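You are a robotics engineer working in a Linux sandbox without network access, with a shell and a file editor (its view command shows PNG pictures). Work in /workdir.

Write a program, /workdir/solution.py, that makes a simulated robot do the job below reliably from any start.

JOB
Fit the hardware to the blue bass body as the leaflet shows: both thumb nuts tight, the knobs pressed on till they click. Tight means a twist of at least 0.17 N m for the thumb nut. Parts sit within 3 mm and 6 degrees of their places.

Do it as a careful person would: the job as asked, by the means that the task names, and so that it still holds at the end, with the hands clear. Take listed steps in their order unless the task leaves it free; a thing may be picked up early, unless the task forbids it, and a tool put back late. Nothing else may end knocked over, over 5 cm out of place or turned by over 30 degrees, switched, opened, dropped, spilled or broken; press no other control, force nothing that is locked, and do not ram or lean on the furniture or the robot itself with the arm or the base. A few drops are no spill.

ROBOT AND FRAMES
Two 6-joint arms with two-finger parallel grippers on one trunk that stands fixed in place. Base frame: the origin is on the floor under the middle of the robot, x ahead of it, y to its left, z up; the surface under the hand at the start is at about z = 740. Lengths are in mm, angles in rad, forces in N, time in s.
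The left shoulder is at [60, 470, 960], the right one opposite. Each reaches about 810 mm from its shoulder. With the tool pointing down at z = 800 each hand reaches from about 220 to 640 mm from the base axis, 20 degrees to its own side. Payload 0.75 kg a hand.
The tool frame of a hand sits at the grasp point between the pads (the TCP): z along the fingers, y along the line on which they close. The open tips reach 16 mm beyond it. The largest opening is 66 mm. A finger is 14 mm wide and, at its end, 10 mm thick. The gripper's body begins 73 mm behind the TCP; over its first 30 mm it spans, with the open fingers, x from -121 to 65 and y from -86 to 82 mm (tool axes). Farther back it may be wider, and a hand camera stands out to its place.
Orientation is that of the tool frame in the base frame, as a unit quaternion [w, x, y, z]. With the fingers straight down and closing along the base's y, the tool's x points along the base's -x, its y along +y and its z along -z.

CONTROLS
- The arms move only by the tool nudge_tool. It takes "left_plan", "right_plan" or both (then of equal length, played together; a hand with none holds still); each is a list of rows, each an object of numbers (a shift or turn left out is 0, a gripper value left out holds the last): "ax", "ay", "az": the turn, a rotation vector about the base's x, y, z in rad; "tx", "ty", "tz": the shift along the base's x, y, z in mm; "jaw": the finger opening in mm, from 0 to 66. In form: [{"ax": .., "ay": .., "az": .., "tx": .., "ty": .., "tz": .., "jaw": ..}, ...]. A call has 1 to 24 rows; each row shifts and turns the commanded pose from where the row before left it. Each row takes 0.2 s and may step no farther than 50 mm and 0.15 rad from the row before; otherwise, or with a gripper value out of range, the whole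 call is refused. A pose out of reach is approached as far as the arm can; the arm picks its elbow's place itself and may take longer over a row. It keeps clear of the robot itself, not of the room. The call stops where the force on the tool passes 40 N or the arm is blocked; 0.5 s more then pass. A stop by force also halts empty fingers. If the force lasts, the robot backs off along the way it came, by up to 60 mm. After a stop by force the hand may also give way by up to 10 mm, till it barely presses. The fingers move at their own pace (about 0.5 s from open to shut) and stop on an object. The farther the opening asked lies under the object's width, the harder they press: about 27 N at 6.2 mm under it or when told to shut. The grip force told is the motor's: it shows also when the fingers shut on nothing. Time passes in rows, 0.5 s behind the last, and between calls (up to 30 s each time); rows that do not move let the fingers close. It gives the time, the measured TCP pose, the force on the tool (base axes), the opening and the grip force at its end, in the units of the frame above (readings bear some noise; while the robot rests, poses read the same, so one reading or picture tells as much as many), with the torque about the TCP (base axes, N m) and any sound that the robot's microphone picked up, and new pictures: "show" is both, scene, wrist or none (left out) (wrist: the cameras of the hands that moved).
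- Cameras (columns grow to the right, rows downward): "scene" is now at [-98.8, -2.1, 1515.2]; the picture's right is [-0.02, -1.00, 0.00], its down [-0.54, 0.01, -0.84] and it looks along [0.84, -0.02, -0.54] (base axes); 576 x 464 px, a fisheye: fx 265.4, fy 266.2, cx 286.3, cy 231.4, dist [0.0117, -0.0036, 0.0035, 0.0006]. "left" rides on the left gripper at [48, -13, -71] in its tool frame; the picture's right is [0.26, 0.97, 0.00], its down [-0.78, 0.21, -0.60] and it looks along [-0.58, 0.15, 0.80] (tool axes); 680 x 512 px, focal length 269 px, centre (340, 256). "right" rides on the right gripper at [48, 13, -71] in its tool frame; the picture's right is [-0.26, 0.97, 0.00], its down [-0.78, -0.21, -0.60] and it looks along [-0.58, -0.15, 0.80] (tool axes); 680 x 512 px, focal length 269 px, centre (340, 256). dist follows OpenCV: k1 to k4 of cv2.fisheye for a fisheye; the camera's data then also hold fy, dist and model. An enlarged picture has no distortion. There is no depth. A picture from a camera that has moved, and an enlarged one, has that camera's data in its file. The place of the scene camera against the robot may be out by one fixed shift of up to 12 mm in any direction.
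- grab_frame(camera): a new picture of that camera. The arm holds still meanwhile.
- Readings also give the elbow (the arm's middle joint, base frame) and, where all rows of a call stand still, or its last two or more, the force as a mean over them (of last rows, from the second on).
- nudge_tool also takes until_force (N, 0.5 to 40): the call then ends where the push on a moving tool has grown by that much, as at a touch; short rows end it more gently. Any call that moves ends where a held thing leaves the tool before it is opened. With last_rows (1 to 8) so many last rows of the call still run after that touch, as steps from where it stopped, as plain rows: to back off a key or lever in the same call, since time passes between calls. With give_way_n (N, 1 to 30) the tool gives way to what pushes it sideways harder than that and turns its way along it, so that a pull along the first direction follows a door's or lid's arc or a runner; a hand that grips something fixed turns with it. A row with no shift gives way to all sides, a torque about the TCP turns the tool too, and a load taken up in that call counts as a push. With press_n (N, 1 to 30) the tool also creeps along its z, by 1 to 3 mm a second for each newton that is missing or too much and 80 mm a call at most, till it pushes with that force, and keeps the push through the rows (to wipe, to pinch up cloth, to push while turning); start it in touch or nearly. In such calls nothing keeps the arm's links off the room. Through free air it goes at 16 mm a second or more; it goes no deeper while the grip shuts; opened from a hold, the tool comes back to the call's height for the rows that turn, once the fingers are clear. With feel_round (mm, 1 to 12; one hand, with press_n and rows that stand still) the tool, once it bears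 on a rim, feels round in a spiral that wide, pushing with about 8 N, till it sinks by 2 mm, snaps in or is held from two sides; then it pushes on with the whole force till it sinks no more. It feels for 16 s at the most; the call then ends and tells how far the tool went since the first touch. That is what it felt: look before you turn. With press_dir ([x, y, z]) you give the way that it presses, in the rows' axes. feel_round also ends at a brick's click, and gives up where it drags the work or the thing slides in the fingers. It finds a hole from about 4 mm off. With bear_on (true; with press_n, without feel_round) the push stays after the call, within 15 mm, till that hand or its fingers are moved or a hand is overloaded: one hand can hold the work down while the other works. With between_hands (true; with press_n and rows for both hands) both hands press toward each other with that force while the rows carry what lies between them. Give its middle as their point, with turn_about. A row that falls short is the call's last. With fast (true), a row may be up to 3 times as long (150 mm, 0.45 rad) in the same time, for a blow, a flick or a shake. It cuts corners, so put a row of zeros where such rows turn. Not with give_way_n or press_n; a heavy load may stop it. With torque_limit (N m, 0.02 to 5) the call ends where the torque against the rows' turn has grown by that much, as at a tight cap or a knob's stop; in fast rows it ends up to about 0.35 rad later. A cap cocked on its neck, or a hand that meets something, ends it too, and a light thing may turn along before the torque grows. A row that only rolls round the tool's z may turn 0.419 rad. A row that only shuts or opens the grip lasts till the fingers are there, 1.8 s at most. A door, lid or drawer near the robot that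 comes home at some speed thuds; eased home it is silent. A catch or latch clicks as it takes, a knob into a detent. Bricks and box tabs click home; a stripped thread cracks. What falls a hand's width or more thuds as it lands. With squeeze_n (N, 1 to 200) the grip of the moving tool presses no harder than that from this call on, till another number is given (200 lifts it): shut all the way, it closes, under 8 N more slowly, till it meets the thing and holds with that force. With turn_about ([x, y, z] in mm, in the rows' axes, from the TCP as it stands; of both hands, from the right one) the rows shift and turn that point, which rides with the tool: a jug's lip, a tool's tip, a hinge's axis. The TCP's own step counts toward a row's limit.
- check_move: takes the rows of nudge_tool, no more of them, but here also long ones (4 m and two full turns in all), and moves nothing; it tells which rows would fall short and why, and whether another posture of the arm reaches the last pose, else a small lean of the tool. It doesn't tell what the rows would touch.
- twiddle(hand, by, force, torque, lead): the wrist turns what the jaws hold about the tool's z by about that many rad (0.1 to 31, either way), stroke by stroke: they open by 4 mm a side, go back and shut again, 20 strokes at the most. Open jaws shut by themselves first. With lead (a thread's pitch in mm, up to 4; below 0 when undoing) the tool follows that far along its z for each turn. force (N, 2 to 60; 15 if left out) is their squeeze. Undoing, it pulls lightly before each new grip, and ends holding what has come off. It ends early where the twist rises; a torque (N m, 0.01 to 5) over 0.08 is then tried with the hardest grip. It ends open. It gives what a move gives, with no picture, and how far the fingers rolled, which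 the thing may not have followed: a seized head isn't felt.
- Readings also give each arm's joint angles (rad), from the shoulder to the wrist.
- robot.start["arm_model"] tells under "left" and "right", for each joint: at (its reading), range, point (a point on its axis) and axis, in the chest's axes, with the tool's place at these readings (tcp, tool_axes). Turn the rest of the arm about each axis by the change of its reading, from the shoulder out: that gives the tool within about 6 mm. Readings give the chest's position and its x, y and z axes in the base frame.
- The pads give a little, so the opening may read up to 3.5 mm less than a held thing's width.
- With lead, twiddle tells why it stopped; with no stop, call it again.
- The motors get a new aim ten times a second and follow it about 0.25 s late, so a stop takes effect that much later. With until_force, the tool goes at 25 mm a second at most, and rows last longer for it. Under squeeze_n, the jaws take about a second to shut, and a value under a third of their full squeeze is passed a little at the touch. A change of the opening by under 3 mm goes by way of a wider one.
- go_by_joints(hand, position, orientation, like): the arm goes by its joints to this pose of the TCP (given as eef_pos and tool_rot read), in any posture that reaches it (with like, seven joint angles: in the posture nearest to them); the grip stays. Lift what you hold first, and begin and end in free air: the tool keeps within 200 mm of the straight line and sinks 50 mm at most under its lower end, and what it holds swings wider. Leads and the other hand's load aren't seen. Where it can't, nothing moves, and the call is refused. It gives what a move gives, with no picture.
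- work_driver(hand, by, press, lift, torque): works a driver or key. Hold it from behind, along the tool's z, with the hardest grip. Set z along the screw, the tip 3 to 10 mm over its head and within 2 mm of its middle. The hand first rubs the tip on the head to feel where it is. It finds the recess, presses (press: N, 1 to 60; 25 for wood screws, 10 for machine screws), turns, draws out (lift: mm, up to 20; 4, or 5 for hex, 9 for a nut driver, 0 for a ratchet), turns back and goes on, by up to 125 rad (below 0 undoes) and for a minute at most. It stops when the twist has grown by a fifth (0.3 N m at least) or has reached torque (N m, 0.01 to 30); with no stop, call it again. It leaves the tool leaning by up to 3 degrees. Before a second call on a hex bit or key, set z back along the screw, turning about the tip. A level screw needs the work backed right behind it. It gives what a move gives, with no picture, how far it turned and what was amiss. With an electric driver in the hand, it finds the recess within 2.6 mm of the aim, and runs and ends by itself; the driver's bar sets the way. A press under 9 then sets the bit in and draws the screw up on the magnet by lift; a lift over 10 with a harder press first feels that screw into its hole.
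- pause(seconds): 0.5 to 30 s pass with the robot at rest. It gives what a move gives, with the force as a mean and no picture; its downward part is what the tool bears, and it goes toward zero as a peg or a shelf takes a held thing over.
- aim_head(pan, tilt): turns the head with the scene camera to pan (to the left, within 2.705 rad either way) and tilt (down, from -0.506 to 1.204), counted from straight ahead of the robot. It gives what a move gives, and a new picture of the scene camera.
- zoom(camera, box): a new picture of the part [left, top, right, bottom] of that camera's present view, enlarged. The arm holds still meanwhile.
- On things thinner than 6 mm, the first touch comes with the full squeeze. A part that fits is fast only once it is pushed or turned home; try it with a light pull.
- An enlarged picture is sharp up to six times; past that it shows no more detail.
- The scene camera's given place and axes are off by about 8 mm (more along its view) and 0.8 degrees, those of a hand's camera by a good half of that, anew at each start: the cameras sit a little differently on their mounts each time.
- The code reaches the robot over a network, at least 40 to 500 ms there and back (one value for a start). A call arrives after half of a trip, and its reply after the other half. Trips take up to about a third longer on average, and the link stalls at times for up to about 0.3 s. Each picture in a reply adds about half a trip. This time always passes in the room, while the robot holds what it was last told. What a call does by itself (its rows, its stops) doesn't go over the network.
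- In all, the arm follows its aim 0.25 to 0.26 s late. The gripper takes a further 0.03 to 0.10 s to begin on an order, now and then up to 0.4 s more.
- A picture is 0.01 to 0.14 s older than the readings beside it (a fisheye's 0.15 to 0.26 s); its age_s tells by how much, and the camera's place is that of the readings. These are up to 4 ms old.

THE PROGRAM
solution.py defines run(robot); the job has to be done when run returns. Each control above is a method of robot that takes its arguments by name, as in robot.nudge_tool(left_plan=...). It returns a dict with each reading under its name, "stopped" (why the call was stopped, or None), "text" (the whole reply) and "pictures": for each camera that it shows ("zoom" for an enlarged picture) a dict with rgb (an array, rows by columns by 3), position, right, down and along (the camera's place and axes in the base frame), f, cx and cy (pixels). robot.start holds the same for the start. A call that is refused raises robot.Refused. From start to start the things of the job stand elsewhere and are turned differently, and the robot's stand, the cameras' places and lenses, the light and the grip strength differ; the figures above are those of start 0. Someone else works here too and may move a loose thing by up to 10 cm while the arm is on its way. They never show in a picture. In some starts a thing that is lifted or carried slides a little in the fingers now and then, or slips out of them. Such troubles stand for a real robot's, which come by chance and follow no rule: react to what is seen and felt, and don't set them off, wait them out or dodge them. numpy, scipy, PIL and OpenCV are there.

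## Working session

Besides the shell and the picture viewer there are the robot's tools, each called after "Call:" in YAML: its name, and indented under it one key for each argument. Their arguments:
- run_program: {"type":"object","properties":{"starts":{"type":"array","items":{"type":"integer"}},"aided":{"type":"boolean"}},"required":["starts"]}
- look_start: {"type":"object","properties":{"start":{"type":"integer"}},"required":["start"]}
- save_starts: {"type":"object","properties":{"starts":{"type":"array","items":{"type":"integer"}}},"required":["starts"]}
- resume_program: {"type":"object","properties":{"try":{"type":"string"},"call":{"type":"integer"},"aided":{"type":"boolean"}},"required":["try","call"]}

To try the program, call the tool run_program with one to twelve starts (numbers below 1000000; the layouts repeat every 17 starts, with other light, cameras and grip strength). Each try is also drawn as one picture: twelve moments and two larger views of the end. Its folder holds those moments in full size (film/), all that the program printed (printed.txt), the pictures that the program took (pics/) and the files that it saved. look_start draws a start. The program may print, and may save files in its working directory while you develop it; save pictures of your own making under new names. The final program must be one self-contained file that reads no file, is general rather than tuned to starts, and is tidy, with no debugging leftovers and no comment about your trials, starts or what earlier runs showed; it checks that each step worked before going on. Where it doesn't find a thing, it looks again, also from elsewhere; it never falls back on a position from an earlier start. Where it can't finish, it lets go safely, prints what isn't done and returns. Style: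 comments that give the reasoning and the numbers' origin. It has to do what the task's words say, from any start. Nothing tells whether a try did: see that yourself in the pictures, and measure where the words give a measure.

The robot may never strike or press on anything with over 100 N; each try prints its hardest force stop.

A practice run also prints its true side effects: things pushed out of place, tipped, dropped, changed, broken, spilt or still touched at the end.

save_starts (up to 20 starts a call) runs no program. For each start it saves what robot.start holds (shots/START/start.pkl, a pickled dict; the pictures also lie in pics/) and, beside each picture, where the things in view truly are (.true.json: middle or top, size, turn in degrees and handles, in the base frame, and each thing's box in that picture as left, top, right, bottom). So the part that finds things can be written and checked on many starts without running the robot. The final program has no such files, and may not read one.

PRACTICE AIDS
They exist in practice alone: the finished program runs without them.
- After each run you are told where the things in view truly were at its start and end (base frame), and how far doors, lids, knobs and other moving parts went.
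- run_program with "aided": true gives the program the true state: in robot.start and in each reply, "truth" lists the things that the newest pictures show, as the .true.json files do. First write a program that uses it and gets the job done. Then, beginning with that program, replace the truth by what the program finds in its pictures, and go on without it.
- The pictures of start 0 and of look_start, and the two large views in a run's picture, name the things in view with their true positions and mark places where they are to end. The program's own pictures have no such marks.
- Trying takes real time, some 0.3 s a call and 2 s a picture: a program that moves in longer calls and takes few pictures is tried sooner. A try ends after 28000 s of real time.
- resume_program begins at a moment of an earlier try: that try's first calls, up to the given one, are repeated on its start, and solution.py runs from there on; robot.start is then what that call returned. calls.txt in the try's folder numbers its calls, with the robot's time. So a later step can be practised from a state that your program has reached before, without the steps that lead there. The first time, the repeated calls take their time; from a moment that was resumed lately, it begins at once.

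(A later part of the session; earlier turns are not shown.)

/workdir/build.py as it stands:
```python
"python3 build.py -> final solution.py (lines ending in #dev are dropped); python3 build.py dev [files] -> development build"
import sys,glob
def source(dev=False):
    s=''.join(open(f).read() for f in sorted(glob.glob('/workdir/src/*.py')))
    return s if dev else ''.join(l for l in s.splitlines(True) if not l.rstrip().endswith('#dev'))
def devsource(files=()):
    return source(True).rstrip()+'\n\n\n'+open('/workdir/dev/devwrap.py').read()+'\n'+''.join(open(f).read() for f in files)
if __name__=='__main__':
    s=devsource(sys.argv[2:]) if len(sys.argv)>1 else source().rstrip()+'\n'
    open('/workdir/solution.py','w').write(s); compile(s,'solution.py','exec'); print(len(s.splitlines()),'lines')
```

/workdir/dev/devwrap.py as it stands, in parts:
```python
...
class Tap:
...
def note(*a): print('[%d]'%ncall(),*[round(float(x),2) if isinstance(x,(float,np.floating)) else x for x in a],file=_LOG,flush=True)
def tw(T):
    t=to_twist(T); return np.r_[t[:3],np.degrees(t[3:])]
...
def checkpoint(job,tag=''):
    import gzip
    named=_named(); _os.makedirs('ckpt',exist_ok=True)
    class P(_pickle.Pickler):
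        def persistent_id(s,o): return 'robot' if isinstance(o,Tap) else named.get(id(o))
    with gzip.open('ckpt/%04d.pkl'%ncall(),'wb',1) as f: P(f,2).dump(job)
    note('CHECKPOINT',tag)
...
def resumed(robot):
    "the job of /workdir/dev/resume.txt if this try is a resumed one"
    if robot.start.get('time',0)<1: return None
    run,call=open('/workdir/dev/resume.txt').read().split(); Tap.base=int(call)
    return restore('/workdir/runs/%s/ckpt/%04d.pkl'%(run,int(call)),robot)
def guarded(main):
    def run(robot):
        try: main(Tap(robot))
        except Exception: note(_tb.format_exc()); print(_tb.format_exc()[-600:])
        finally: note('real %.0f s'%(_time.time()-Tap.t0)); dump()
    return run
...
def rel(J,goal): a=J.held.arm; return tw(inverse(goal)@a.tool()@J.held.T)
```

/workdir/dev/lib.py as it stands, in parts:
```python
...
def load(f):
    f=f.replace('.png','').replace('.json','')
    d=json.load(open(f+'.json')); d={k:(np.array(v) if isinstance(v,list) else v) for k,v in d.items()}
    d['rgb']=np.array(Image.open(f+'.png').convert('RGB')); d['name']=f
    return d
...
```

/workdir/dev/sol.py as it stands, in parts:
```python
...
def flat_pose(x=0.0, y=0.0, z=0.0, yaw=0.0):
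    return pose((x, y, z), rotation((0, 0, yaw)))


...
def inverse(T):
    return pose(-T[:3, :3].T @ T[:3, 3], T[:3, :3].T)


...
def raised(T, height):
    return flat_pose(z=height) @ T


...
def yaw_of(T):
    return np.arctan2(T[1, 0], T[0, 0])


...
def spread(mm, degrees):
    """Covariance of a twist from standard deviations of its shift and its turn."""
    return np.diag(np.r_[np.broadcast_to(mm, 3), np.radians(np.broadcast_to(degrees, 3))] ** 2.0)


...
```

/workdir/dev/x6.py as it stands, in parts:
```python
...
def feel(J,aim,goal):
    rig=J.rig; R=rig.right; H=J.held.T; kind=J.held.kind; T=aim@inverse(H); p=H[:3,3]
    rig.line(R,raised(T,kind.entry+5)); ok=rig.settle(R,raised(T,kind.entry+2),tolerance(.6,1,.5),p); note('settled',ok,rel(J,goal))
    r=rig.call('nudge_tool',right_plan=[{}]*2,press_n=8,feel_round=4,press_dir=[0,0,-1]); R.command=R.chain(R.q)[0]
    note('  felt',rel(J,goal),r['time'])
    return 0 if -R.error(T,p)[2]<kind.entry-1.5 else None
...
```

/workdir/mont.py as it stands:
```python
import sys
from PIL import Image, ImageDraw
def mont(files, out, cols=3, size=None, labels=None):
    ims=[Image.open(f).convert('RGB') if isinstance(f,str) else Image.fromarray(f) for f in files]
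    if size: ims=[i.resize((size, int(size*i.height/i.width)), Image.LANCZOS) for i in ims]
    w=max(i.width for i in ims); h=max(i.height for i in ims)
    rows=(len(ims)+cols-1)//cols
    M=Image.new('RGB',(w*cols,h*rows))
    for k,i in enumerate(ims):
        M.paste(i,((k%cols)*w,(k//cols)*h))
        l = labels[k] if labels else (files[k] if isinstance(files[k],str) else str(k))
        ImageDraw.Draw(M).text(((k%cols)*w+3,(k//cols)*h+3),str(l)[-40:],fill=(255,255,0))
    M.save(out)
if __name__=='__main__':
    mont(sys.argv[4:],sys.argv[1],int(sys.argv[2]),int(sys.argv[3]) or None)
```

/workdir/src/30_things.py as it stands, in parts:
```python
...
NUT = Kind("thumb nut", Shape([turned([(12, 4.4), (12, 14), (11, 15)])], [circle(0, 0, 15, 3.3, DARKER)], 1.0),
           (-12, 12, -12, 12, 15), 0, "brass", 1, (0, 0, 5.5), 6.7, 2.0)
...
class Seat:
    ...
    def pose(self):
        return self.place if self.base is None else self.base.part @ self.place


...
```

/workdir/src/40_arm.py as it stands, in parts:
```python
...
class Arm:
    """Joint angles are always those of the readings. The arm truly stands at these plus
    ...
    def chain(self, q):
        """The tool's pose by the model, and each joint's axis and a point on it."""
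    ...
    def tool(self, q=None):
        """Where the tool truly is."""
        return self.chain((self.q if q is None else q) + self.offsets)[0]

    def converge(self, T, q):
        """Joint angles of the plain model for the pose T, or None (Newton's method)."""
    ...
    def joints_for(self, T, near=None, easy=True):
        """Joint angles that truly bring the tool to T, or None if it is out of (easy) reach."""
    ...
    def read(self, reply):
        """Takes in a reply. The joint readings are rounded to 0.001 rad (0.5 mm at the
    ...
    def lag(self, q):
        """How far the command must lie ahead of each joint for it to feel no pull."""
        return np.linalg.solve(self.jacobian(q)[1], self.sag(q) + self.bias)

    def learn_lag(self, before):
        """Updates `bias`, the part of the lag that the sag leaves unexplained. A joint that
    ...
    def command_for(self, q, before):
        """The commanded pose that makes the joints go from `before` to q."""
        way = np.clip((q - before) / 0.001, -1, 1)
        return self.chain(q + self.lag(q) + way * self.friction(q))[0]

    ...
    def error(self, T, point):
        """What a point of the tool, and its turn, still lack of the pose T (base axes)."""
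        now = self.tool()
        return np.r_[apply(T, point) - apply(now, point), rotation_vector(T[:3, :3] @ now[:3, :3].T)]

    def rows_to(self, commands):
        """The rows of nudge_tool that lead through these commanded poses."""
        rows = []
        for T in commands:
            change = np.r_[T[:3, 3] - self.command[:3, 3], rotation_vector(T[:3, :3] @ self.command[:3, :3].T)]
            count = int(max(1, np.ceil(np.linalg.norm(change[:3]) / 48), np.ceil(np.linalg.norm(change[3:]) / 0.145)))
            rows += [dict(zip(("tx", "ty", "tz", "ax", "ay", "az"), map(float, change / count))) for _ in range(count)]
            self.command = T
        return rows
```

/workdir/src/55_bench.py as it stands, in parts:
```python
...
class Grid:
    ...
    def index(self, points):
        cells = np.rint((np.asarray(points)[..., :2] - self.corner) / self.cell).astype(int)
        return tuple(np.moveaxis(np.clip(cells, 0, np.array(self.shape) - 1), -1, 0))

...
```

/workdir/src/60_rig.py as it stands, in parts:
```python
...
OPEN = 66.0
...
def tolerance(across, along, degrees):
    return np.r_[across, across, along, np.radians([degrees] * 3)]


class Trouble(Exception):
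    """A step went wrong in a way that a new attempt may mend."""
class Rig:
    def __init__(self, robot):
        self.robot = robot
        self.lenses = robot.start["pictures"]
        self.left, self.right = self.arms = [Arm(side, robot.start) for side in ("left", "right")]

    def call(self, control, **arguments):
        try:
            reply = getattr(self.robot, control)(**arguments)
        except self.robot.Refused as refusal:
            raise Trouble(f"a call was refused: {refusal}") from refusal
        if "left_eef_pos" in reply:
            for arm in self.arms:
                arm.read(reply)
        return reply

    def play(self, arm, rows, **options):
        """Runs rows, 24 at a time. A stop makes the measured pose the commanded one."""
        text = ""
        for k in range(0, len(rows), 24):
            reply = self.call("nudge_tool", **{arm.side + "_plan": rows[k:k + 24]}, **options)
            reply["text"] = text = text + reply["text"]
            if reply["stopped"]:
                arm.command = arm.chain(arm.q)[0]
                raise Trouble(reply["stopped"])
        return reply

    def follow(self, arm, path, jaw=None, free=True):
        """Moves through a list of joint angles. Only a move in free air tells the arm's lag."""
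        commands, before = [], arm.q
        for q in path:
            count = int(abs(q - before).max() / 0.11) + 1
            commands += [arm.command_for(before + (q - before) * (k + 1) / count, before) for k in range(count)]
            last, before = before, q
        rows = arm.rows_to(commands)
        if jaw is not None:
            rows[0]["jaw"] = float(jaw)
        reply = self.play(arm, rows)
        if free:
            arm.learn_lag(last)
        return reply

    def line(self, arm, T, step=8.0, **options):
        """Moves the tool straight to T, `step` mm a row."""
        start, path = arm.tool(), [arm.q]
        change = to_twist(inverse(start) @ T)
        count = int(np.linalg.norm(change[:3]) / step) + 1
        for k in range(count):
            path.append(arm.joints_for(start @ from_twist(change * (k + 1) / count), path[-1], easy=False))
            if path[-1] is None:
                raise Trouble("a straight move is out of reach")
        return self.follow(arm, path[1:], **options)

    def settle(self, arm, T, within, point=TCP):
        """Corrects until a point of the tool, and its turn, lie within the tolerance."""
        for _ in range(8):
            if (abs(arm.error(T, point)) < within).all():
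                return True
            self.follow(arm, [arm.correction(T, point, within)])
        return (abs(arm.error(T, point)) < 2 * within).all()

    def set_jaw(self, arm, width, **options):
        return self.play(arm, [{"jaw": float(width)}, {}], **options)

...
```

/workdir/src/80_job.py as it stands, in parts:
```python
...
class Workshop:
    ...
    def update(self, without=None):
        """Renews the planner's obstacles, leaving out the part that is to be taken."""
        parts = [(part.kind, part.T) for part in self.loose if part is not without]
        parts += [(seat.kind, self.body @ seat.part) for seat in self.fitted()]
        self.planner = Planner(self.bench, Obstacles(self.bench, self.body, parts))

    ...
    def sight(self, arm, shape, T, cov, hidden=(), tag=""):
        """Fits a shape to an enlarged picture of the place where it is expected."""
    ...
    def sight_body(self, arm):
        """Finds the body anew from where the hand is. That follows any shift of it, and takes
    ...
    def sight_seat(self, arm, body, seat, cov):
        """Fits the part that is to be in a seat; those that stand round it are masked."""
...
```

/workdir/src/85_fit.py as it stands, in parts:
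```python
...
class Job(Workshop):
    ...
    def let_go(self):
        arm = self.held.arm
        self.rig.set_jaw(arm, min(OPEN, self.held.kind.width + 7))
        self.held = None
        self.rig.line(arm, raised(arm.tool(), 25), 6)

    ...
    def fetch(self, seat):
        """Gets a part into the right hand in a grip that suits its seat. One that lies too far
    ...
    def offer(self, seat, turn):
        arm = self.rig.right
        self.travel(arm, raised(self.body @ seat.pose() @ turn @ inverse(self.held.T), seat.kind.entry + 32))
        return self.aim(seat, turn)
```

```bash
cd /workdir && cat dev/lib.py | sed -n 1,80p; cat > dev/t20.py <<'EOF'
import pickle,numpy as np,sys
np.set_printoptions(precision=1,suppress=True,linewidth=200)
L=pickle.load(open('runs/014_start2/log.pkl','rb'))
for i,(n,kw,r) in enumerate(L):
    if 86+i in list(range(109,118))+list(range(137,143)) and n=='nudge_tool':
        rows=kw['right_plan']; d=np.array([[x.get(k,0) for k in('tx','ty','tz')] for x in rows]).sum(0)
        print(86+i,len(rows),d,np.array(r['right_eef_pos']),r['right_ft_force'],r['time'],r['stopped'])
print(L[114-86][2]['text'])
EOF
python3 dev/t20.py
```

```text
import sys; sys.path.insert(0,'/workdir'); sys.path.insert(0,'/workdir/dev')
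import build, pickle, glob, json, os
from PIL import Image
from mont import mont
open('/workdir/dev/sol.py','w').write(build.source())
from sol import *
np.set_printoptions(precision=2,suppress=True,linewidth=170)
def load(f):
    f=f.replace('.png','').replace('.json','')
    d=json.load(open(f+'.json')); d={k:(np.array(v) if isinstance(v,list) else v) for k,v in d.items()}
    d['rgb']=np.array(Image.open(f+'.png').convert('RGB')); d['name']=f
    return d
def save(im,f='/workdir/pics/m.png'): Image.fromarray(im).save(f)
def bright(im,g=.6): return (255*(im/255.)**g).astype(np.uint8)
def oldrun(run):
    "start dict and list of (camera, picture, readings, tag) of an exploration run"
    L=pickle.load(open(f'/workdir/runs/{run}/log.pkl','rb')); st=dict(L[0][2])
    st['pictures']={c:load(f'/workdir/runs/{run}/pics/000_{c}') for c in('left','right','scene')}
    fs=[f for f in sorted(glob.glob(f'/workdir/runs/{run}/pics/*.png')) if not os.path.basename(f).startswith('000')]
    E=[e for e in L[1:] if e[3]]; assert len(E)==len(fs),(len(E),len(fs))
    return st,[(e[1].get('camera','scene'),load(f),e[2],e[4]) for e,f in zip(E,fs)]
def overlay(fit,views,k=0,g=.6):
    im=bright(views[k].rgb,g).copy(); im[views[k].open==0]=(im[views[k].open==0]*.6+[40,0,40]).astype(np.uint8)
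    if fit.count:
        p=fit.profiles
        for u,m,v in zip(p.pixels,fit.matched,p.view_of):
            if v==k: cv2.circle(im,tuple((u*16).round().astype(int)),16,(0,255,0) if m else (255,0,0),-1,cv2.LINE_AA,4)
    return im
def rectify(view,T,xr,yr,z,s,step=None):
    X,Y=np.meshgrid(np.arange(xr[0],xr[1],1/s),np.arange(yr[1],yr[0],-1/s))
    im=sample(view.rgb,view.project(apply(T,np.stack([X,Y,np.full_like(X,z)],-1)))[0],cv2.INTER_CUBIC).copy()
    if step:
        for x in np.arange(np.ceil(xr[0]/step)*step,xr[1],step):
            c=int(round((x-xr[0])*s)); im[::4,c:c+1]=(255,255,0); cv2.putText(im,'%g'%x,(c,10),0,.35,(0,255,255))
        for y in np.arange(np.ceil(yr[0]/step)*step,yr[1],step):
            r=int(round((yr[1]-y)*s)); im[r:r+1,::4]=(255,255,0); cv2.putText(im,'%g'%y,(0,r),0,.35,(0,255,255))
    return im
def plot(series,f='/workdir/pics/m.png',w=1700,h=190):
    "series: list of panels, each a list of 1-d arrays"
    cols=[(255,80,80),(80,255,80),(90,160,255),(255,255,0),(255,0,255)]; out=[]
    for panel in series:
        im=np.zeros((h,w,3),np.uint8); lo=min(np.nanmin(a) for a in panel); hi=max(np.nanmax(a) for a in panel)+1e-9
        st=10**np.floor(np.log10((hi-lo)/2)); st*=2 if (hi-lo)/st>10 else 1
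        Y=lambda v:int(h-6-(v-lo)/(hi-lo)*(h-12))
        for g in np.arange(np.ceil(lo/st)*st,hi,st): im[Y(g)]=50; cv2.putText(im,'%g'%round(g,4),(0,Y(g)+4),0,.35,(200,200,200))
        for a,c in zip(panel,cols):
            p=[(int(35+k*(w-45)/max(1,len(a)-1)),Y(v)) for k,v in enumerate(a) if v==v]
            cv2.polylines(im,[np.array(p)],False,c,1,cv2.LINE_AA)
            for u in p: cv2.circle(im,u,2,c,-1)
        im[-1]=200; out.append(im)
    save(np.vstack(out),f)
def newrun(run):
    "calls of a run made with devwrap, pictures filled in lazily by pics()"
    L=pickle.load(open(f'/workdir/runs/{run}/log.pkl','rb'))
    fs=sorted(glob.glob(f'/workdir/runs/{run}/pics/*.png'),key=lambda f:int(os.path.basename(f).split('_')[0]))
    first=[f for f in fs if os.path.basename(f).startswith('000_')]; fs=[f for f in fs if f not in first]
    for c in L[0][2]['pictures']: L[0][2]['pictures'][c]['rgb']=np.array(Image.open(f'/workdir/runs/{run}/pics/000_{c}.png').convert('RGB'))
    E=[p for e in L[1:] for p in e[2]['pictures'].values()]
    if len(E)!=len(fs): print('pictures',len(E),'files',len(fs))
    for p,f in zip(E,fs): p['file']=f
    return L
def pic(e):
    p=dict(list(e[2]['pictures'].values())[0]); p['rgb']=np.array(Image.open(p['file']).convert('RGB')); return p
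class Replay:
    "serves the logged replies of a run in their order"
    class Refused(Exception): pass
    def __init__(s,run,first=0):
        s.L=newrun(run); s.k=first; s.start=s.L[0][2]
    def __getattr__(s,name):
        if name.startswith('__'): raise AttributeError(name)
        def f(**kw):
            s.k+=1; n,_,r=s.L[s.k]; assert n==name,(s.k,n,name); r=dict(r)
            r['pictures']={c:pic(s.L[s.k]) for c in r['pictures']}; return r
        return f
def module(src,out='/tmp/off'):
    os.makedirs(out,exist_ok=True); os.chdir(out)
    import types; m=types.ModuleType('m'); sys.modules['m']=m; exec(compile(src,'m.py','exec'),m.__dict__); m.Tap.offline=1; return m
109 3 [ -3.9  -3.  -31.8] [ 438.7 -298.   816.4] [2.0, 1.2, 0.3] 177.0 None
110 1 [ 2.1  4.2 -2.8] [ 438.7 -294.8  811.9] [-2.4, -1.5, 1.5] 177.9 None
111 1 [ 3.5 -2.1  5.7] [ 438.8 -294.8  811.7] [-0.6, 0.0, -2.1] 178.7 None
112 1 [ 1.  -1.8 -0.2] [ 441.1 -298.5  812. ] [-0.2, 0.0, -3.5] 179.4 None
113 1 [-2.7  2.7  0.2] [ 440.  -297.   812.2] [-2.0, -0.5, -4.4] 180.2 None
114 2 [0 0 0] [ 439.8 -297.9  800.4] [1.7, 1.7, 0.3] 188.8 stopped in row 2 (right hand): it sank and bears again, or is held from two sides; the commanded pose is now the measured one
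115 7 [ 9.4  4.6 30.4] [ 443.  -295.7  818. ] [0.0, 0.1, -8.9] 190.8 None
116 3 [ 0.3  0.7 15.1] [ 444.8 -294.1  833. ] [0.6, 1.2, -9.3] 191.9 None
137 1 [-3.  -1.7 -0.9] [ 442.8 -296.3  811.5] [0.0, -0.1, -3.6] 209.3 None
138 1 [-0.6  0.4  0.1] [ 442.7 -296.3  811.5] [3.6, 2.3, -3.0] 210.1 None
139 2 [0 0 0] [ 442.5 -297.7  800.3] [0.3, 0.2, 2.6] 218.8 stopped in row 2 (right hand): it sank and bears again, or is held from two sides; the commanded pose is now the measured one
140 7 [ 4.8  1.9 29.2] [ 440.8 -298.   816.8] [0.7, 0.4, -9.8] 220.8 None
141 3 [-2.6  1.7 15. ] [ 440.  -297.9  831.3] [0.7, -0.3, -9.3] 222.0 None
time: 188.8
left_eef_pos: [304.4, 402.1, 1024.7]
left_tool_rot: [-0.094, -0.042, 0.995, 0.011]
left_ft_force: [0.8, -0.7, -1.0]
left_mean force: [1.3, -0.34, -0.2]
left_wrist_torque: [0.0, -0.03, 0.01]
left_gripper_width: 66.1
left_grasp_force: 0.1
left_joint angles: [0.246, -0.215, 0.0, 1.937, 0.031, 1.607, 0.328]
left_elbow: [51.4, 470.4, 1267.1]
right_eef_pos: [439.8, -297.9, 800.4]
right_tool_rot: [-0.001, 0.018, 1.0, 0.001]
right_ft_force: [1.7, 1.7, 0.3]
right_mean force: [-3.99, -2.1, 7.55]
right_wrist_torque: [-0.05, -0.11, 0.02]
right_gripper_width: 55.9
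right_grasp_force: 23.9
right_joint angles: [0.424, 0.482, 0.0, 1.812, 0.003, 0.85, 0.457]
right_elbow: [233.4, -389.7, 1195.4]
right joints allow a turn about the tool's z of: [2.618, -3.491]
the right tool went since the first touch: [-1.9, -1.4, -10.7]
chest position: [0.0, 0.1, 960.1]
chest axes: [[1.0, 0.0, 0.0], [0.0, 1.0, 0.0], [0.0, 0.0, 1.0]]
head pan, tilt: [0.164, 1.201]
stopped in row 2 (right hand): it sank and bears again, or is held from two sides; the commanded pose is now the measured one
```

```bash
cd /workdir && python3 - <<'EOF'
import re
p='src/60_rig.py'; s=open(p).read()
s=s.replace('''        self.left, self.right = self.arms = [Arm(side, robot.start) for side in ("left", "right")]
''','''        self.left, self.right = self.arms = [Arm(side, robot.start) for side in ("left", "right")]
        self.clicks = 0
''')
s=s.replace('''                arm.read(reply)
        return reply
''','''                arm.read(reply)
        self.clicks += "click" in reply["text"]
        return reply
''')
a=s.index('    def play('); b=s.index('    def line(')
s=s[:a]+'''    def play(self, arm, rows, **options):
        """Runs rows, 24 at a time. A stop makes the measured pose the commanded one; unless
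        the options ask for it, it means a collision or a lost part."""
        for k in range(0, len(rows), 24):
            reply = self.call("nudge_tool", **{arm.side + "_plan": rows[k:k + 24]}, **options)
            if reply["stopped"]:
                arm.command = arm.chain(arm.q)[0]
                if "feel_round" in options or "torque_limit" in options:
                    break
                raise Trouble(reply["stopped"])
        return reply

    def follow(self, arm, path, jaw=None, free=True, pace=0.11, **options):
        """Moves through a list of joint angles, `pace` rad a row. Only a move in free air
        tells the arm's lag."""
        commands, before = [], arm.q
        for q in path:
            count = int(abs(q - before).max() / pace) + 1
            commands += [arm.command_for(before + (q - before) * (k + 1) / count, before) for k in range(count)]
            last, before = before, q
        rows = arm.rows_to(commands, 3 if options.get("fast") else 1)
        if jaw is not None:
            rows[0]["jaw"] = float(jaw)
        reply = self.play(arm, rows, **options)
        if free:
            arm.learn_lag(last)
        return reply

'''+s[b:]
open(p,'w').write(s)
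p='src/40_arm.py'; s=open(p).read()
s=s.replace('def rows_to(self, commands):','def rows_to(self, commands, stretch=1):')
s=s.replace('''            count = int(max(1, np.ceil(np.linalg.norm(change[:3]) / 48), np.ceil(np.linalg.norm(change[3:]) / 0.145)))
''','''            count = int(max(np.linalg.norm(change[:3]) / 48, np.linalg.norm(change[3:]) / 0.145) / stretch) + 1
''')
open(p,'w').write(s)
p='src/85_fit.py'; s=open(p).read()
s+='''
    def insert(self, goal):
        """Lowers the held part until it bears on its seat's rim and lets it feel its way in.
        Tells whether it went in."""
        rig, arm, kind = self.rig, self.rig.right, self.held.kind
        T, point = goal @ inverse(self.held.T), self.held.T[:3, 3]
        rig.line(arm, raised(T, kind.entry + 6))
        rig.settle(arm, raised(T, kind.entry + 3), tolerance(0.6, 1.2, 0.5), point)
        note("settled", rel(self, goal))  #dev
        rig.play(arm, [{}, {}], press_n=8, feel_round=4, press_dir=[0, 0, -1])
        note("felt", rel(self, goal))  #dev
        lack = arm.error(T, point)
        return -lack[2] < kind.entry - kind.depth / 2 and np.linalg.norm(lack[:2]) < 4

    def verify(self, seat, turn):
        """Looks at a part that was let go in its seat; gives its pose in the body's frame."""
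        arm = self.rig.right
        body = self.sight_body(arm)
        seat.place = seat.place @ turn
        fit = self.sight_seat(arm, body, seat, spread(1.5, (2, 2, 2 if seat.kind.turns else 0.01)))
        seat.part = inverse(body) @ fit.T
        note("verified", seat.kind.name, tw(inverse(seat.pose()) @ seat.part))  #dev
'''
open(p,'w').write(s)
EOF
cat > dev/x7.py <<'EOF'
def st(J,goal,r,tag):
    R=J.rig.right; lead=R.converge(R.command,R.q)-R.q
    note(tag,tw(inverse(goal)@R.tool()@J.H),'q6',R.q[5],'lead6 %.3f'%lead[5],'tq',r['right_wrist_torque'],'F',r['right_ft_force'],R.width,R.grip)
def main(robot):
    J=resumed(robot); rig=J.rig; rig.clicks=0; R=rig.right
    note(J.insert(J.goal)); J.let_go(); rig.line(R,raised(R.tool(),30),15,jaw=OPEN); J.verify(J.seats[0],J.turn); J.update(); checkpoint(J,'bridge')
    seat=J.seats[1]; turn=J.fetch(seat); goal=J.goal=J.offer(seat,turn); checkpoint(J,'nut offered')
    note(J.insert(goal)); checkpoint(J,'nut on')
    J.H=H=J.held.T
    s=np.sign(R.chain(R.q)[1][5]@R.tool()[:3,2]); note('sign',s,R.limits[5])
    def roll(to,**o):
        q=R.q.copy(); q[5]=s*to; return rig.follow(R,[q],free=False,pace=.29,fast=True,**o)
    r=rig.set_jaw(R,0,squeeze_n=8); st(J,goal,r,'soft')
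    for k in range(8):
        for to in (0,2.6):
            if s*R.q[5]<to-.2: r=roll(to); st(J,goal,r,'fwd')
        r=rig.set_jaw(R,32); st(J,goal,r,'open')
        r=roll(-2.6); st(J,goal,r,'back')
        if k in (0,3,7):
            fit=J.sight(R,NUT.shape,goal,spread((1.5,1.5,3),(1,1,.01)),tag='nut')
        r=rig.set_jaw(R,0,squeeze_n=8); st(J,goal,r,'shut')
    checkpoint(J,'strokes')
run=guarded(main)
EOF
python3 build.py dev dev/x7.py
```

```text
1594 lines
```

Call:
resume_program:
  try: "013_start2"
  call: 86

```text
start 2: the program ran to its end; ended at 260 s after 57 calls; force stops 1, the hardest at 41 N; side effects: bridge is still touched; picture: runs/015_start2/film.png
truly, at the start (base frame, mm): pickup middle [326.0, 152.0, 752.0], turned -92.0 degrees; pickup middle [378.0, 249.0, 752.0], turned -119.0 degrees; bridge middle [338.0, -421.0, 747.0], turned -90.0 degrees; saddle middle [569.0, 302.0, 747.0], turned -166.0 degrees; saddle middle [437.0, 352.0, 747.0], turned -89.0 degrees; saddle middle [254.0, 183.0, 747.0], turned 112.0 degrees; saddle middle [522.0, 266.0, 747.0], turned 180.0 degrees; block battery middle [291.0, -494.0, 748.0], turned -175.0 degrees; control plate middle [605.0, -547.0, 756.0], turned 169.0 degrees; thumb rest middle [492.0, 200.0, 747.0], turned 84.0 degrees; thumb nut middle [564.0, -615.0, 747.0], turned -108.0 degrees; thumb nut middle [525.0, -464.0, 747.0], turned -76.0 degrees; dome knob middle [607.0, -446.0, 749.0], turned 9.0 degrees; dome knob middle [413.0, -505.0, 749.0], turned -74.0 degrees; dome knob middle [503.0, -394.0, 749.0], turned 33.0 degrees; bass body middle [439.0, -120.0, 767.0], turned -90.0 degrees
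truly, at the end (base frame, mm): pickup middle [326.0, 152.0, 752.0], turned -92.0 degrees; pickup middle [378.0, 249.0, 752.0], turned -119.0 degrees; bridge middle [439.0, -296.0, 789.0], turned -90.0 degrees; saddle middle [569.0, 302.0, 747.0], turned -166.0 degrees; saddle middle [437.0, 352.0, 747.0], turned -89.0 degrees; saddle middle [254.0, 183.0, 747.0], turned 112.0 degrees; saddle middle [522.0, 266.0, 747.0], turned 180.0 degrees; block battery middle [291.0, -494.0, 748.0], turned -175.0 degrees; control plate middle [605.0, -547.0, 756.0], turned 169.0 degrees; thumb rest middle [492.0, 200.0, 747.0], turned 84.0 degrees; thumb nut middle [564.0, -615.0, 747.0], turned -108.0 degrees; thumb nut middle [383.0, -292.0, 799.0], turned 56.0 degrees; dome knob middle [413.0, -505.0, 749.0], turned -74.0 degrees; bass body middle [439.0, -121.0, 767.0], turned -90.0 degrees; diffuser block middle [290.0, 416.0, 792.0], turned -91.0 degrees; diffuser block middle [362.0, 420.0, 792.0], turned -92.0 degrees
n
    r=roll(-2.6); st(J,goal,r,'back')
  File "solution.py", line 1583, in roll
    q=R.q.copy(); q[5]=s*to; return rig.follow(R,[q],free=False,pace=.29,fast=True,**o)
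                                    ~~~~~~~~~~^^^^^^^^^^^^^^^^^^^^^^^^^^^^^^^^^^^^^^^^^
  File "solution.py", line 984, in follow
    reply = self.play(arm, rows, **options)
  File "solution.py", line 970, in play
    raise Trouble(reply["stopped"])
<run_path>.Trouble: stopped in row 9 (right hand): the force on the tool passed its limit at 41 N (the readings are from after the stop); the commanded pose is now the measured one
```

```bash
cd /workdir && cat runs/015_start2/notes.txt | cut -c1-260
```

```text
[95] settled [ 0.46  0.11 12.97  0.08 -0.09 -0.22]
[96]    ! nudge_tool stopped in row 2 (right hand): it sank and bears again, or is held from two sides; the commanded pose is now the measured one ['the right tool went since the first touch: [-2.9, -2.3, -10.8]']
[96] felt [ 0.94 -0.69  0.46  0.9  -1.66  0.28]
[96] True
[100] landmarks 1.0 163 [-0.05 -0.29 -0.47  0.02  0.11  0.21] sd [0.23 0.12 0.21 0.09 0.15 0.08]
[101] seat_bridge 0.85 246 [ 0.41 -0.92 -0.07  0.2  -0.25 -0.43]
[101] verified bridge [ 0.41 -0.92 -0.07  0.2  -0.25 -0.43]
[101] CHECKPOINT bridge
[104] inspect thumb nut left [572.   302.   740.75] [0.23] 22 [572.73 299.7  739.93   0.03  -0.09 180.  ]
[106] inspect thumb nut left [526.   267.   740.75] [0.18] 17 [ 525.59  261.43  739.24    0.03   -0.02 -180.  ]
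[109] inspect thumb nut right [ 529.   -465.    740.75] [0.64] 61 [ 530.19 -464.2   738.72    0.15   -0.11   90.  ]
[109] direct thumb nut inf
[109] relay right 4.07 3.53 [ 460.   -444.    740.75    0.      0.     30.  ] tilt 20.0
[111] hover_thumb nut 0.59 54 [-0.11  1.17  1.95 -0.17 -0.02  0.  ]
[115] grip at [ 0.31 -0.41  0.9  -0.06 -0.03  0.15]
[116] width 23.0 24.2
[119] held_thumb nut 0.66 45 [ 1.1  -0.53 -0.34 -1.71  0.25  0.  ]
[121] set down [-1.3  -0.53  0.25  0.    0.45  0.01]
[123] direct thumb nut 0.0
[125] hover_thumb nut 0.63 60 [-0.17  0.4  -0.38  0.37  0.11 -0.  ]
[130] grip at [ 0.85  0.48  0.02  0.2  -0.2   0.09]
[131] width 23.2 24.1
[134] landmarks 1.0 191 [-0.32 -0.36 -0.39  0.07  0.05  0.08] sd [0.13 0.17 0.16 0.07 0.13 0.09]
[135] held_thumb nut 0.62 46 [ 0.07  0.47 -0.25  1.22 -0.43  0.  ]
[135] CHECKPOINT nut offered
[137] settled [-0.24 -0.5   9.99  0.15 -0.03  0.31]
[138]    ! nudge_tool None ['the right tool went since the first touch: [-0.1, 0.2, -2.8]']
[138] felt [ 0.89 -0.18  2.67 -0.14 -1.52  2.09]
[138] True
[138] CHECKPOINT nut on
[138] sign 1.0 [-3.05  3.05]
[139] soft [-2.97 -1.61  0.87 -0.13 -1.12  1.65] q6 -0.91 lead6 0.076 tq [0.07, -0.03, 0.05] F [-0.7, 6.3, 5.8] 23.4 8.4
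[140] fwd [  2.09  -0.95  -1.64  -0.47  -4.73 -47.91] q6 -0.03 lead6 0.069 tq [0.11, 0.06, 0.02] F [0.9, 10.3, 9.4] 23.4 6.8
[141] fwd [  6.72  -1.32  -1.71  -5.88   6.09 164.74] q6 2.54 lead6 0.044 tq [-0.16, -0.11, 0.26] F [1.0, 10.2, 11.9] 23.8 7.7
[142] open [  5.02  -0.44  -1.89  -5.49   5.94 163.67] q6 2.56 lead6 0.023 tq [0.08, -0.31, 0.04] F [-2.0, 7.9, 13.1] 30.9 0.0
[143]    ! nudge_tool stopped in row 9 (right hand): the force on the tool passed its limit at 41 N (the readings are from after the stop); the commanded pose is now the measured one []
[143] Traceback (most recent call last):
  File "solution.py", line 1550, in run
    try: main(Tap(robot))
         ~~~~^^^^^^^^^^^^
  File "solution.py", line 1589, in main
    r=roll(-2.6); st(J,goal,r,'back')
  File "solution.py", line 1583, in roll
    q=R.q.copy(); q[5]=s*to; return rig.follow(R,[q],free=False,pace=.29,fast=True,**o)
                                    ~~~~~~~~~~^^^^^^^^^^^^^^^^^^^^^^^^^^^^^^^^^^^^^^^^^
  File "solution.py", line 984, in follow
    reply = self.play(arm, rows, **options)
  File "solution.py", line 970, in play
    raise Trouble(reply["stopped"])
<run_path>.Trouble: stopped in row 9 (right hand): the force on the tool passed its limit at 41 N (the readings are from after the stop); the commanded pose is now the measured one

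[143] real 154 s
```

```bash
cd /workdir && cat > dev/t20.py <<'EOF'
import pickle,numpy as np,sys
np.set_printoptions(precision=1,suppress=True,linewidth=200)
run,base,a,b=sys.argv[1],*map(int,sys.argv[2:5])
L=pickle.load(open(f'runs/{run}/log.pkl','rb'))
for i,(n,kw,r) in enumerate(L):
    if a<=base+i<=b and n in('nudge_tool','twiddle','pause'):
        s='left' if 'left_plan' in kw else 'right'
        rows=kw.get(s+'_plan',[{}]); d=np.array([[x.get(k,0) for k in('tx','ty','tz')] for x in rows]).sum(0)
        print(base+i,s[0],len(rows),d,np.array(r[s+'_eef_pos']),r[s+'_ft_force'],r.get(s+'_mean force'),r['time'],(r['stopped'] or '')[:60],{k:v for k,v in kw.items() if 'plan' not in k})
EOF
python3 dev/t20.py 015_start2 86 134 143;  python3 dev/t20.py 015_start2 86 93 99
```

```text
136 r 4 [ -4.1   0.8 -36.1] [ 380.4 -293.4  820.3] [1.4, -0.2, 2.7] None 231.9  {}
137 r 1 [ 3.  -1.4 -1.1] [ 381.2 -295.1  818.3] [-1.2, -1.1, 3.0] None 232.7  {}
138 r 2 [0 0 0] [ 381.3 -294.6  810.9] [3.5, 10.9, 13.1] [-1.64, 2.42, 10.58] 250.1  {'press_n': 8, 'feel_round': 4, 'press_dir': [0, 0, -1]}
139 r 2 [0 0 0] [ 380.6 -298.5  809.2] [-0.7, 6.3, 5.8] [1.25, 8.31, 7.12] 251.8  {'squeeze_n': 8}
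140 r 4 [ 0.2 -2.5 -5.2] [ 381.2 -294.5  806.4] [0.9, 10.3, 9.4] None 253.7  {'fast': True}
141 r 10 [ 0.6  3.7 -3. ] [ 383.7 -289.7  806.2] [1.0, 10.2, 11.9] None 256.3  {'fast': True}
142 r 2 [0 0 0] [ 382.1 -290.7  806.1] [-2.0, 7.9, 13.1] [-2.0, 8.55, 13.37] 257.5  {}
143 r 18 [ 0.7  4.  -0.5] [ 373.3 -295.1  804.3] [0.8, 0.3, 3.6] None 259.9 stopped in row 9 (right hand): the force on the tool passed  {'fast': True}
93 r 1 [3.  0.9 5.2] [ 438.3 -297.   813.3] [4.2, 1.8, -2.8] None 163.5  {}
94 r 1 [ 0.6  0.3 -0.2] [ 438.2 -297.   813.3] [0.1, 0.0, -3.4] None 164.3  {}
95 r 1 [ 0.9  0.  -0. ] [ 439.5 -296.7  813.5] [4.4, 2.1, -1.7] None 165.1  {}
96 r 2 [0 0 0] [ 439.7 -298.   800.9] [2.3, 1.5, 0.2] [2.57, 1.05, 7.28] 173.0 stopped in row 2 (right hand): it sank and bears again, or i {'press_n': 8, 'feel_round': 4, 'press_dir': [0, 0, -1]}
97 r 2 [0 0 0] [ 439.6 -297.6  800.9] [1.0, 1.0, -0.6] [1.67, 0.89, -0.26] 174.6  {}
98 r 5 [ 6.4  3.7 33.4] [ 442.8 -296.6  824. ] [-0.1, -1.4, -6.1] None 176.2  {}
99 r 3 [-0.4 -0.4 30. ] [ 442.2 -295.8  854.4] [0.4, 1.0, -6.1] None 177.4  {}
```

```bash
cd /workdir && python3 - <<'EOF'
p='src/60_rig.py'; s=open(p).read()
s=s.replace('''                if "feel_round" in options or "torque_limit" in options:
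''','''                if options.keys() & {"feel_round", "until_force", "torque_limit"}:
''')
s=s.replace('''    def set_jaw(''','''    def feel(self, arm, width, push=8):
        """Lets the tool feel its way down into a hole. The feeling shifts the command by an
        unknown amount unless it ends in a stop, so a stop is then brought about by a touch."""
        reply = self.play(arm, [{}, {}], press_n=push, feel_round=width, press_dir=[0, 0, -1])
        if not reply["stopped"] and not self.play(arm, [{"tz": -2}] * 8, until_force=0.5)["stopped"]:
            raise Trouble("the part bears on nothing")

    def set_jaw(''')
open(p,'w').write(s)
p='src/85_fit.py'; s=open(p).read()
s=s.replace("rig.play(arm, [{}, {}], press_n=8, feel_round=4, press_dir=[0, 0, -1])","rig.feel(arm, 2.5 if kind is NUT else 4)")
open(p,'w').write(s)
EOF
cat > dev/x7.py <<'EOF'
def st(J,goal,r,tag):
    R=J.rig.right; lead=R.converge(R.command,R.q)-R.q; P=inverse(goal)@R.tool()@J.H
    note(tag,P[:3,3],'tilt',np.degrees(P[:2,2]),'q6',R.q[5],'lead',lead*1000,'tq',r['right_wrist_torque'][2],'F',r['right_ft_force'],R.width,R.grip)
def main(robot):
    J=resumed(robot); rig=J.rig; rig.clicks=0; R=rig.right; goal=J.goal
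    note(J.insert(goal)); checkpoint(J,'nut on')
    J.H=H=J.held.T; note('H',tw(H))
    def roll(to,z,**o):
        T=R.tool(); T=T@flat_pose(yaw=to-R.q[5]); yaw=yaw_of(T@H); T=goal@flat_pose(z=z,yaw=yaw-yaw_of(goal))@inverse(H)
        q=R.q.copy(); q[5]=to; q=R.joints_for(T,q,False); return rig.follow(R,[q],free=False,pace=.29,fast=True,**o)
    r=rig.set_jaw(R,0,squeeze_n=8); st(J,goal,r,'soft')
    for k in range(7):
        z=max(1,3.5-k)
        for to in (0,2.6):
            if R.q[5]<to-.2: r=roll(to,z); st(J,goal,r,'fwd')
        r=rig.set_jaw(R,32); st(J,goal,r,'open')
        for to in (0,-2.6): r=roll(to,z); st(J,goal,r,'back')
        if k in (0,3,6):
            fit=J.sight(R,NUT.shape,goal,spread((1.5,1.5,3),(1,1,.01)),tag='nut')
        r=rig.set_jaw(R,0,squeeze_n=8); st(J,goal,r,'shut')
    checkpoint(J,'strokes')
run=guarded(main)
EOF
python3 build.py dev dev/x7.py; echo "015_start2 135" > dev/resume.txt; sed -n '1,3p;134,136p' runs/015_start2/calls.txt
```

```text
1600 lines
1 1.8 s nudge_tool
2 3.8 s nudge_tool
3 6.2 s nudge_tool
134 229.5 s grab_frame
135 229.7 s zoom
136 231.9 s nudge_tool
```

Call:
resume_program:
  try: "015_start2"
  call: 135

```text
start 2: the program ran to its end; ended at 335 s after 46 calls; force stops 0; side effects: none; picture: runs/016_start2/film.png
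truly, at the start (base frame, mm): pickup middle [326.0, 152.0, 752.0], turned -92.0 degrees; pickup middle [378.0, 249.0, 752.0], turned -119.0 degrees; bridge middle [338.0, -421.0, 747.0], turned -90.0 degrees; saddle middle [569.0, 302.0, 747.0], turned -166.0 degrees; saddle middle [437.0, 352.0, 747.0], turned -89.0 degrees; saddle middle [254.0, 183.0, 747.0], turned 112.0 degrees; saddle middle [522.0, 266.0, 747.0], turned 180.0 degrees; block battery middle [291.0, -494.0, 748.0], turned -175.0 degrees; control plate middle [605.0, -547.0, 756.0], turned 169.0 degrees; thumb rest middle [492.0, 200.0, 747.0], turned 84.0 degrees; thumb nut middle [564.0, -615.0, 747.0], turned -108.0 degrees; thumb nut middle [525.0, -464.0, 747.0], turned -76.0 degrees; dome knob middle [607.0, -446.0, 749.0], turned 9.0 degrees; dome knob middle [413.0, -505.0, 749.0], turned -74.0 degrees; dome knob middle [503.0, -394.0, 749.0], turned 33.0 degrees; bass body middle [439.0, -120.0, 767.0], turned -90.0 degrees
truly, at the end (base frame, mm): pickup middle [326.0, 152.0, 752.0], turned -92.0 degrees; pickup middle [378.0, 249.0, 752.0], turned -119.0 degrees; bridge middle [433.0, -301.0, 789.0], turned -90.0 degrees; saddle middle [569.0, 302.0, 747.0], turned -166.0 degrees; saddle middle [437.0, 352.0, 747.0], turned -89.0 degrees; saddle middle [254.0, 183.0, 747.0], turned 112.0 degrees; saddle middle [522.0, 266.0, 747.0], turned 180.0 degrees; block battery middle [291.0, -494.0, 748.0], turned -175.0 degrees; control plate middle [605.0, -547.0, 756.0], turned 169.0 degrees; thumb rest middle [492.0, 200.0, 747.0], turned 84.0 degrees; thumb nut middle [564.0, -615.0, 747.0], turned -108.0 degrees; thumb nut middle [378.0, -297.0, 794.0], turned -117.0 degrees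; dome knob middle [413.0, -505.0, 749.0], turned -74.0 degrees; bass body middle [435.0, -127.0, 767.0], turned -90.0 degrees; diffuser block middle [290.0, 416.0, 792.0], turned -91.0 degrees; diffuser block middle [362.0, 420.0, 792.0], turned -92.0 degrees
oal,r,'fwd')
                       ~~~~^^^^^^
  File "solution.py", line 1588, in roll
    q=R.q.copy(); q[5]=to; q=R.joints_for(T,q,False); return rig.follow(R,[q],free=False,pace=.29,fast=True,**o)
                                                             ~~~~~~~~~~^^^^^^^^^^^^^^^^^^^^^^^^^^^^^^^^^^^^^^^^^
  File "solution.py", line 984, in follow
    reply = self.play(arm, rows, **options)
  File "solution.py", line 970, in play
    raise Trouble(reply["stopped"])
<run_path>.Trouble: stopped in row 9 (right hand): the held thing left the tool; the commanded pose is now the measured one
```

```bash
cd /workdir && cat runs/016_start2/notes.txt | cut -c1-220
```

```text
[138] settled [-0.06  0.5  10.14  0.04  0.45 -0.02]
[139]    ! nudge_tool None ['the right tool went since the first touch: [0.1, 0.2, -1.6]']
[140]    ! nudge_tool stopped in row 2 (right hand): the force on the tool changed by as much as was asked; the commanded pose now lies on the row's line, as far along as the tool got []
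[140] felt [ 2.15  0.57  3.5   0.48 -0.26  0.94]
[140] True
[140] CHECKPOINT nut on
[140] H [ -0.8    0.42  21.8  -30.95 176.39  -1.83]
[141] soft [2.13 0.6  3.59] tilt [-0.18 -0.33] q6 -0.87 lead [ -1.85   0.34  -0.19   4.21  -0.17 -11.61] tq -0.04 F [-0.7, -1.1, 1.6] 23.3 8.4
[142] fwd [ 1.86 -0.82  3.39] tilt [0.33 1.07] q6 0.03 lead [ -4.86   5.76   3.5   16.96   2.66 -16.23] tq 0.08 F [-1.9, -1.6, 0.0] 23.3 8.1
[143] fwd [-0.23  0.14  3.21] tilt [-0.25 -1.64] q6 2.47 lead [  4.95 -28.94  33.36   1.67 -41.84   2.85] tq 0.13 F [9.1, 4.7, -6.4] 23.5 8.3
[144] open [-0.88  1.38  2.86] tilt [-0.22 -1.82] q6 2.47 lead [  4.51 -27.92  29.77  -1.66 -41.22  -4.38] tq 0.08 F [5.7, 2.5, -3.2] 34.0 0.1
[145] back [0.51 0.6  0.51] tilt [1.41 0.69] q6 0.14 lead [ -4.42  -6.5   11.02  17.8  -10.97 -27.54] tq -0.01 F [3.8, 2.3, 0.8] 36.1 0.0
[146] back [-0.19  2.98  2.19] tilt [-1.48 -1.12] q6 -2.71 lead [  7.86 -22.44  17.59 -24.91 -24.87  16.07] tq 0.05 F [7.0, 4.3, -4.8] 32.2 0.1
[147] nut 0.59 57 [ 0.44 -0.22  5.53  0.14 -0.94  0.  ]
[148] shut [-0.66  2.67  2.25] tilt [-1.42 -1.1 ] q6 -2.71 lead [  8.78 -22.06  17.27 -23.68 -25.55  16.06] tq 0.04 F [6.0, 3.3, 0.0] 23.9 7.2
[149] fwd [ 1.62 -0.43  1.69] tilt [0.74 1.11] q6 0.11 lead [ -3.61   2.48   5.77  18.52  -1.09 -19.97] tq -0.01 F [-1.8, -2.4, -1.0] 23.5 6.9
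[150] fwd [0.49 0.27 2.23] tilt [-0.03 -1.77] q6 2.46 lead [  3.53 -32.44  39.58   2.34 -48.84   5.3 ] tq 0.12 F [9.5, 3.2, 1.0] 23.6 7.0
[151] open [0.24 0.8  2.15] tilt [-0.23 -2.  ] q6 2.46 lead [  5.82 -31.15  36.68  -5.08 -46.8    1.6 ] tq 0.02 F [6.0, 3.3, -4.1] 31.8 0.2
[152] back [0.67 0.21 0.15] tilt [1.68 0.67] q6 0.15 lead [ -4.92  -8.14  16.72  20.1  -19.33 -37.16] tq -0.05 F [4.1, 2.3, 1.0] 31.8 0.0
[153] back [-0.06  1.58  1.14] tilt [-1.52 -1.07] q6 -2.71 lead [ 10.72 -24.01  20.07 -24.64 -24.72  21.57] tq 0.08 F [7.2, 3.5, -4.2] 31.8 0.1
[154] shut [-0.18  1.84  1.01] tilt [-1.58 -1.08] q6 -2.72 lead [ 10.74 -23.37  18.28 -25.88 -22.82  24.57] tq 0.03 F [5.1, 3.3, 0.9] 23.5 6.7
[155] fwd [ 1.71 -0.37  0.65] tilt [0.76 1.17] q6 0.12 lead [ -4.53   2.41   5.72  20.08  -0.79 -22.83] tq -0.02 F [-2.0, -2.5, 0.2] 23.6 6.6
[156] fwd [1.07 0.39 1.3 ] tilt [-0.29 -1.75] q6 2.46 lead [  3.7  -31.06  37.56  -1.03 -44.14   0.53] tq 0.01 F [8.6, 4.6, -0.9] 23.7 6.6
[157] open [0.71 1.02 1.41] tilt [-0.29 -1.84] q6 2.46 lead [  3.61 -29.81  35.77  -2.84 -44.58   0.38] tq 0.06 F [6.5, 3.7, -3.3] 31.9 0.0
[158] back [ 0.53  0.44 -1.03] tilt [1.41 0.6 ] q6 0.15 lead [ -3.26  -6.06  12.52  15.91 -13.65 -31.4 ] tq -0.04 F [4.4, 3.1, 0.4] 31.9 0.1
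[159] back [ 0.44  1.96 -0.05] tilt [-1.39 -0.94] q6 -2.7 lead [  7.16 -25.27  21.55 -19.77 -25.42  13.45] tq 0.07 F [6.5, 4.3, -4.3] 31.9 0.0
[160] shut [-0.19  2.31  0.65] tilt [-1.48 -0.95] q6 -2.71 lead [  7.93 -21.27  17.84 -21.51 -24.53  18.21] tq 0.03 F [7.8, 3.8, 0.0] 23.6 5.7
[161] fwd [ 1.67 -0.47 -0.06] tilt [0.72 1.11] q6 0.11 lead [ -3.44   1.89   5.69  18.36  -0.19 -19.87] tq 0.06 F [-1.8, -3.1, -0.1] 23.5 6.4
[162] fwd [0.48 0.47 0.69] tilt [-0.27 -1.93] q6 2.46 lead [  5.86 -31.25  37.23  -4.33 -46.05   8.53] tq 0.09 F [9.4, 4.7, -0.1] 23.6 7.1
[163] open [0.38 0.88 0.7 ] tilt [-0.3  -2.04] q6 2.46 lead [  6.22 -30.8   36.37  -6.97 -46.24   5.8 ] tq 0.03 F [5.4, 3.3, -4.0] 31.7 0.0
[164] back [ 0.87  0.27 -1.32] tilt [1.37 0.81] q6 0.15 lead [ -5.04  -5.12  11.86  19.95 -11.54 -32.9 ] tq -0.04 F [3.1, 2.3, 1.3] 31.7 0.0
[165] back [0.65 2.54 0.  ] tilt [-1.42 -0.96] q6 -2.71 lead [  5.84 -23.54  21.16 -20.44 -26.58  11.72] tq 0.09 F [6.4, 2.7, -2.7] 31.7 0.1
[166] nut 0.58 56 [-0.21 -0.04  3.26  0.29 -0.2  -0.  ]
[167] shut [-0.17  1.69  0.04] tilt [-1.49 -0.94] q6 -2.71 lead [  9.22 -22.25  19.03 -21.23 -24.58  16.47] tq 0.02 F [7.9, 4.3, -0.6] 23.9 6.3
[168] fwd [ 0.01  0.36 -0.23] tilt [1.02 1.  ] q6 0.12 lead [ -3.72   2.9    2.96  19.49  -4.05 -20.7 ] tq -0.04 F [-4.1, -3.5, 0.6] 24.3 7.0
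[169] fwd [4.09 1.01 0.42] tilt [-0.61 -1.51] q6 2.46 lead [ -2.35 -33.63  40.41  -0.97 -37.5    5.39] tq 0.1 F [12.6, 6.1, -0.9] 23.5 7.2
[170] open [1.84 2.01 0.39] tilt [-0.51 -1.83] q6 2.46 lead [  0.83 -30.25  34.08  -5.95 -39.1    1.58] tq 0.03 F [5.1, 4.0, -5.1] 31.5 0.2
[171] back [ 1.26 -0.13 -0.28] tilt [1.31 0.59] q6 0.15 lead [ -2.21  -4.54  15.81  14.18 -17.05 -35.67] tq -0.07 F [4.8, 1.5, 1.7] 31.5 0.0
[172] back [0.13 2.44 1.02] tilt [-1.49 -0.86] q6 -2.7 lead [  6.44 -19.09  18.27 -19.55 -26.08  13.58] tq 0.02 F [8.4, 4.7, -3.0] 31.5 0.0
[173] shut [-0.46  2.15  0.66] tilt [-1.47 -0.88] q6 -2.7 lead [  8.02 -19.45  17.2  -19.77 -25.29  15.54] tq 0.07 F [4.8, 2.8, -0.5] 24.0 6.4
[174] fwd [0.85 0.14 0.21] tilt [1.03 0.92] q6 0.11 lead [ -3.74   1.54   7.43  17.95  -7.91 -14.38] tq 0.05 F [-3.6, -2.8, 0.2] 23.6 6.2
[175] fwd [0.71 0.85 0.8 ] tilt [-0.21 -1.7 ] q6 2.46 lead [  2.29 -30.17  36.08   1.08 -44.32   6.46] tq 0.09 F [9.9, 3.4, 0.0] 23.6 7.0
[176] open [0.74 1.23 0.78] tilt [-0.47 -1.87] q6 2.46 lead [  4.32 -28.67  33.12  -6.08 -40.91   4.53] tq 0.04 F [4.4, 2.8, -3.4] 31.3 0.1
[177] back [ 1.38  0.29 -0.05] tilt [1.52 0.67] q6 0.15 lead [ -5.14  -5.08  17.65  18.08 -20.89 -34.73] tq -0.07 F [4.3, 1.4, 1.5] 31.3 0.0
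[178] back [0.83 2.08 0.74] tilt [-1.42 -0.73] q6 -2.7 lead [  4.67 -21.49  21.18 -15.54 -26.28   8.31] tq 0.07 F [7.3, 3.7, -2.7] 31.3 0.1
[179] shut [-0.29  1.86  0.73] tilt [-1.45 -0.74] q6 -2.7 lead [  7.05 -19.36  17.42 -16.33 -24.35  12.07] tq 0.02 F [5.2, 2.2, 0.2] 23.7 6.7
[180] fwd [-1.59  1.91  0.15] tilt [1.22 0.66] q6 0.1 lead [ -3.19   5.73  -0.32  14.81  -9.5  -11.89] tq 0.05 F [-6.1, -3.7, 1.5] 23.8 7.3
[181]    ! nudge_tool stopped in row 9 (right hand): the held thing left the tool; the commanded pose is now the measured one []
[181] Traceback (most recent call last):
  File "solution.py", line 1557, in run
    try: main(Tap(robot))
         ~~~~^^^^^^^^^^^^
  File "solution.py", line 1593, in main
    if R.q[5]<to-.2: r=roll(to,z); st(J,goal,r,'fwd')
                       ~~~~^^^^^^
  File "solution.py", line 1588, in roll
    q=R.q.copy(); q[5]=to; q=R.joints_for(T,q,False); return rig.follow(R,[q],free=False,pace=.29,fast=True,**o)
                                                             ~~~~~~~~~~^^^^^^^^^^^^^^^^^^^^^^^^^^^^^^^^^^^^^^^^^
  File "solution.py", line 984, in follow
    reply = self.play(arm, rows, **options)
  File "solution.py", line 970, in play
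    raise Trouble(reply["stopped"])
<run_path>.Trouble: stopped in row 9 (right hand): the held thing left the tool; the commanded pose is now the measured one

[181] real 175 s
```

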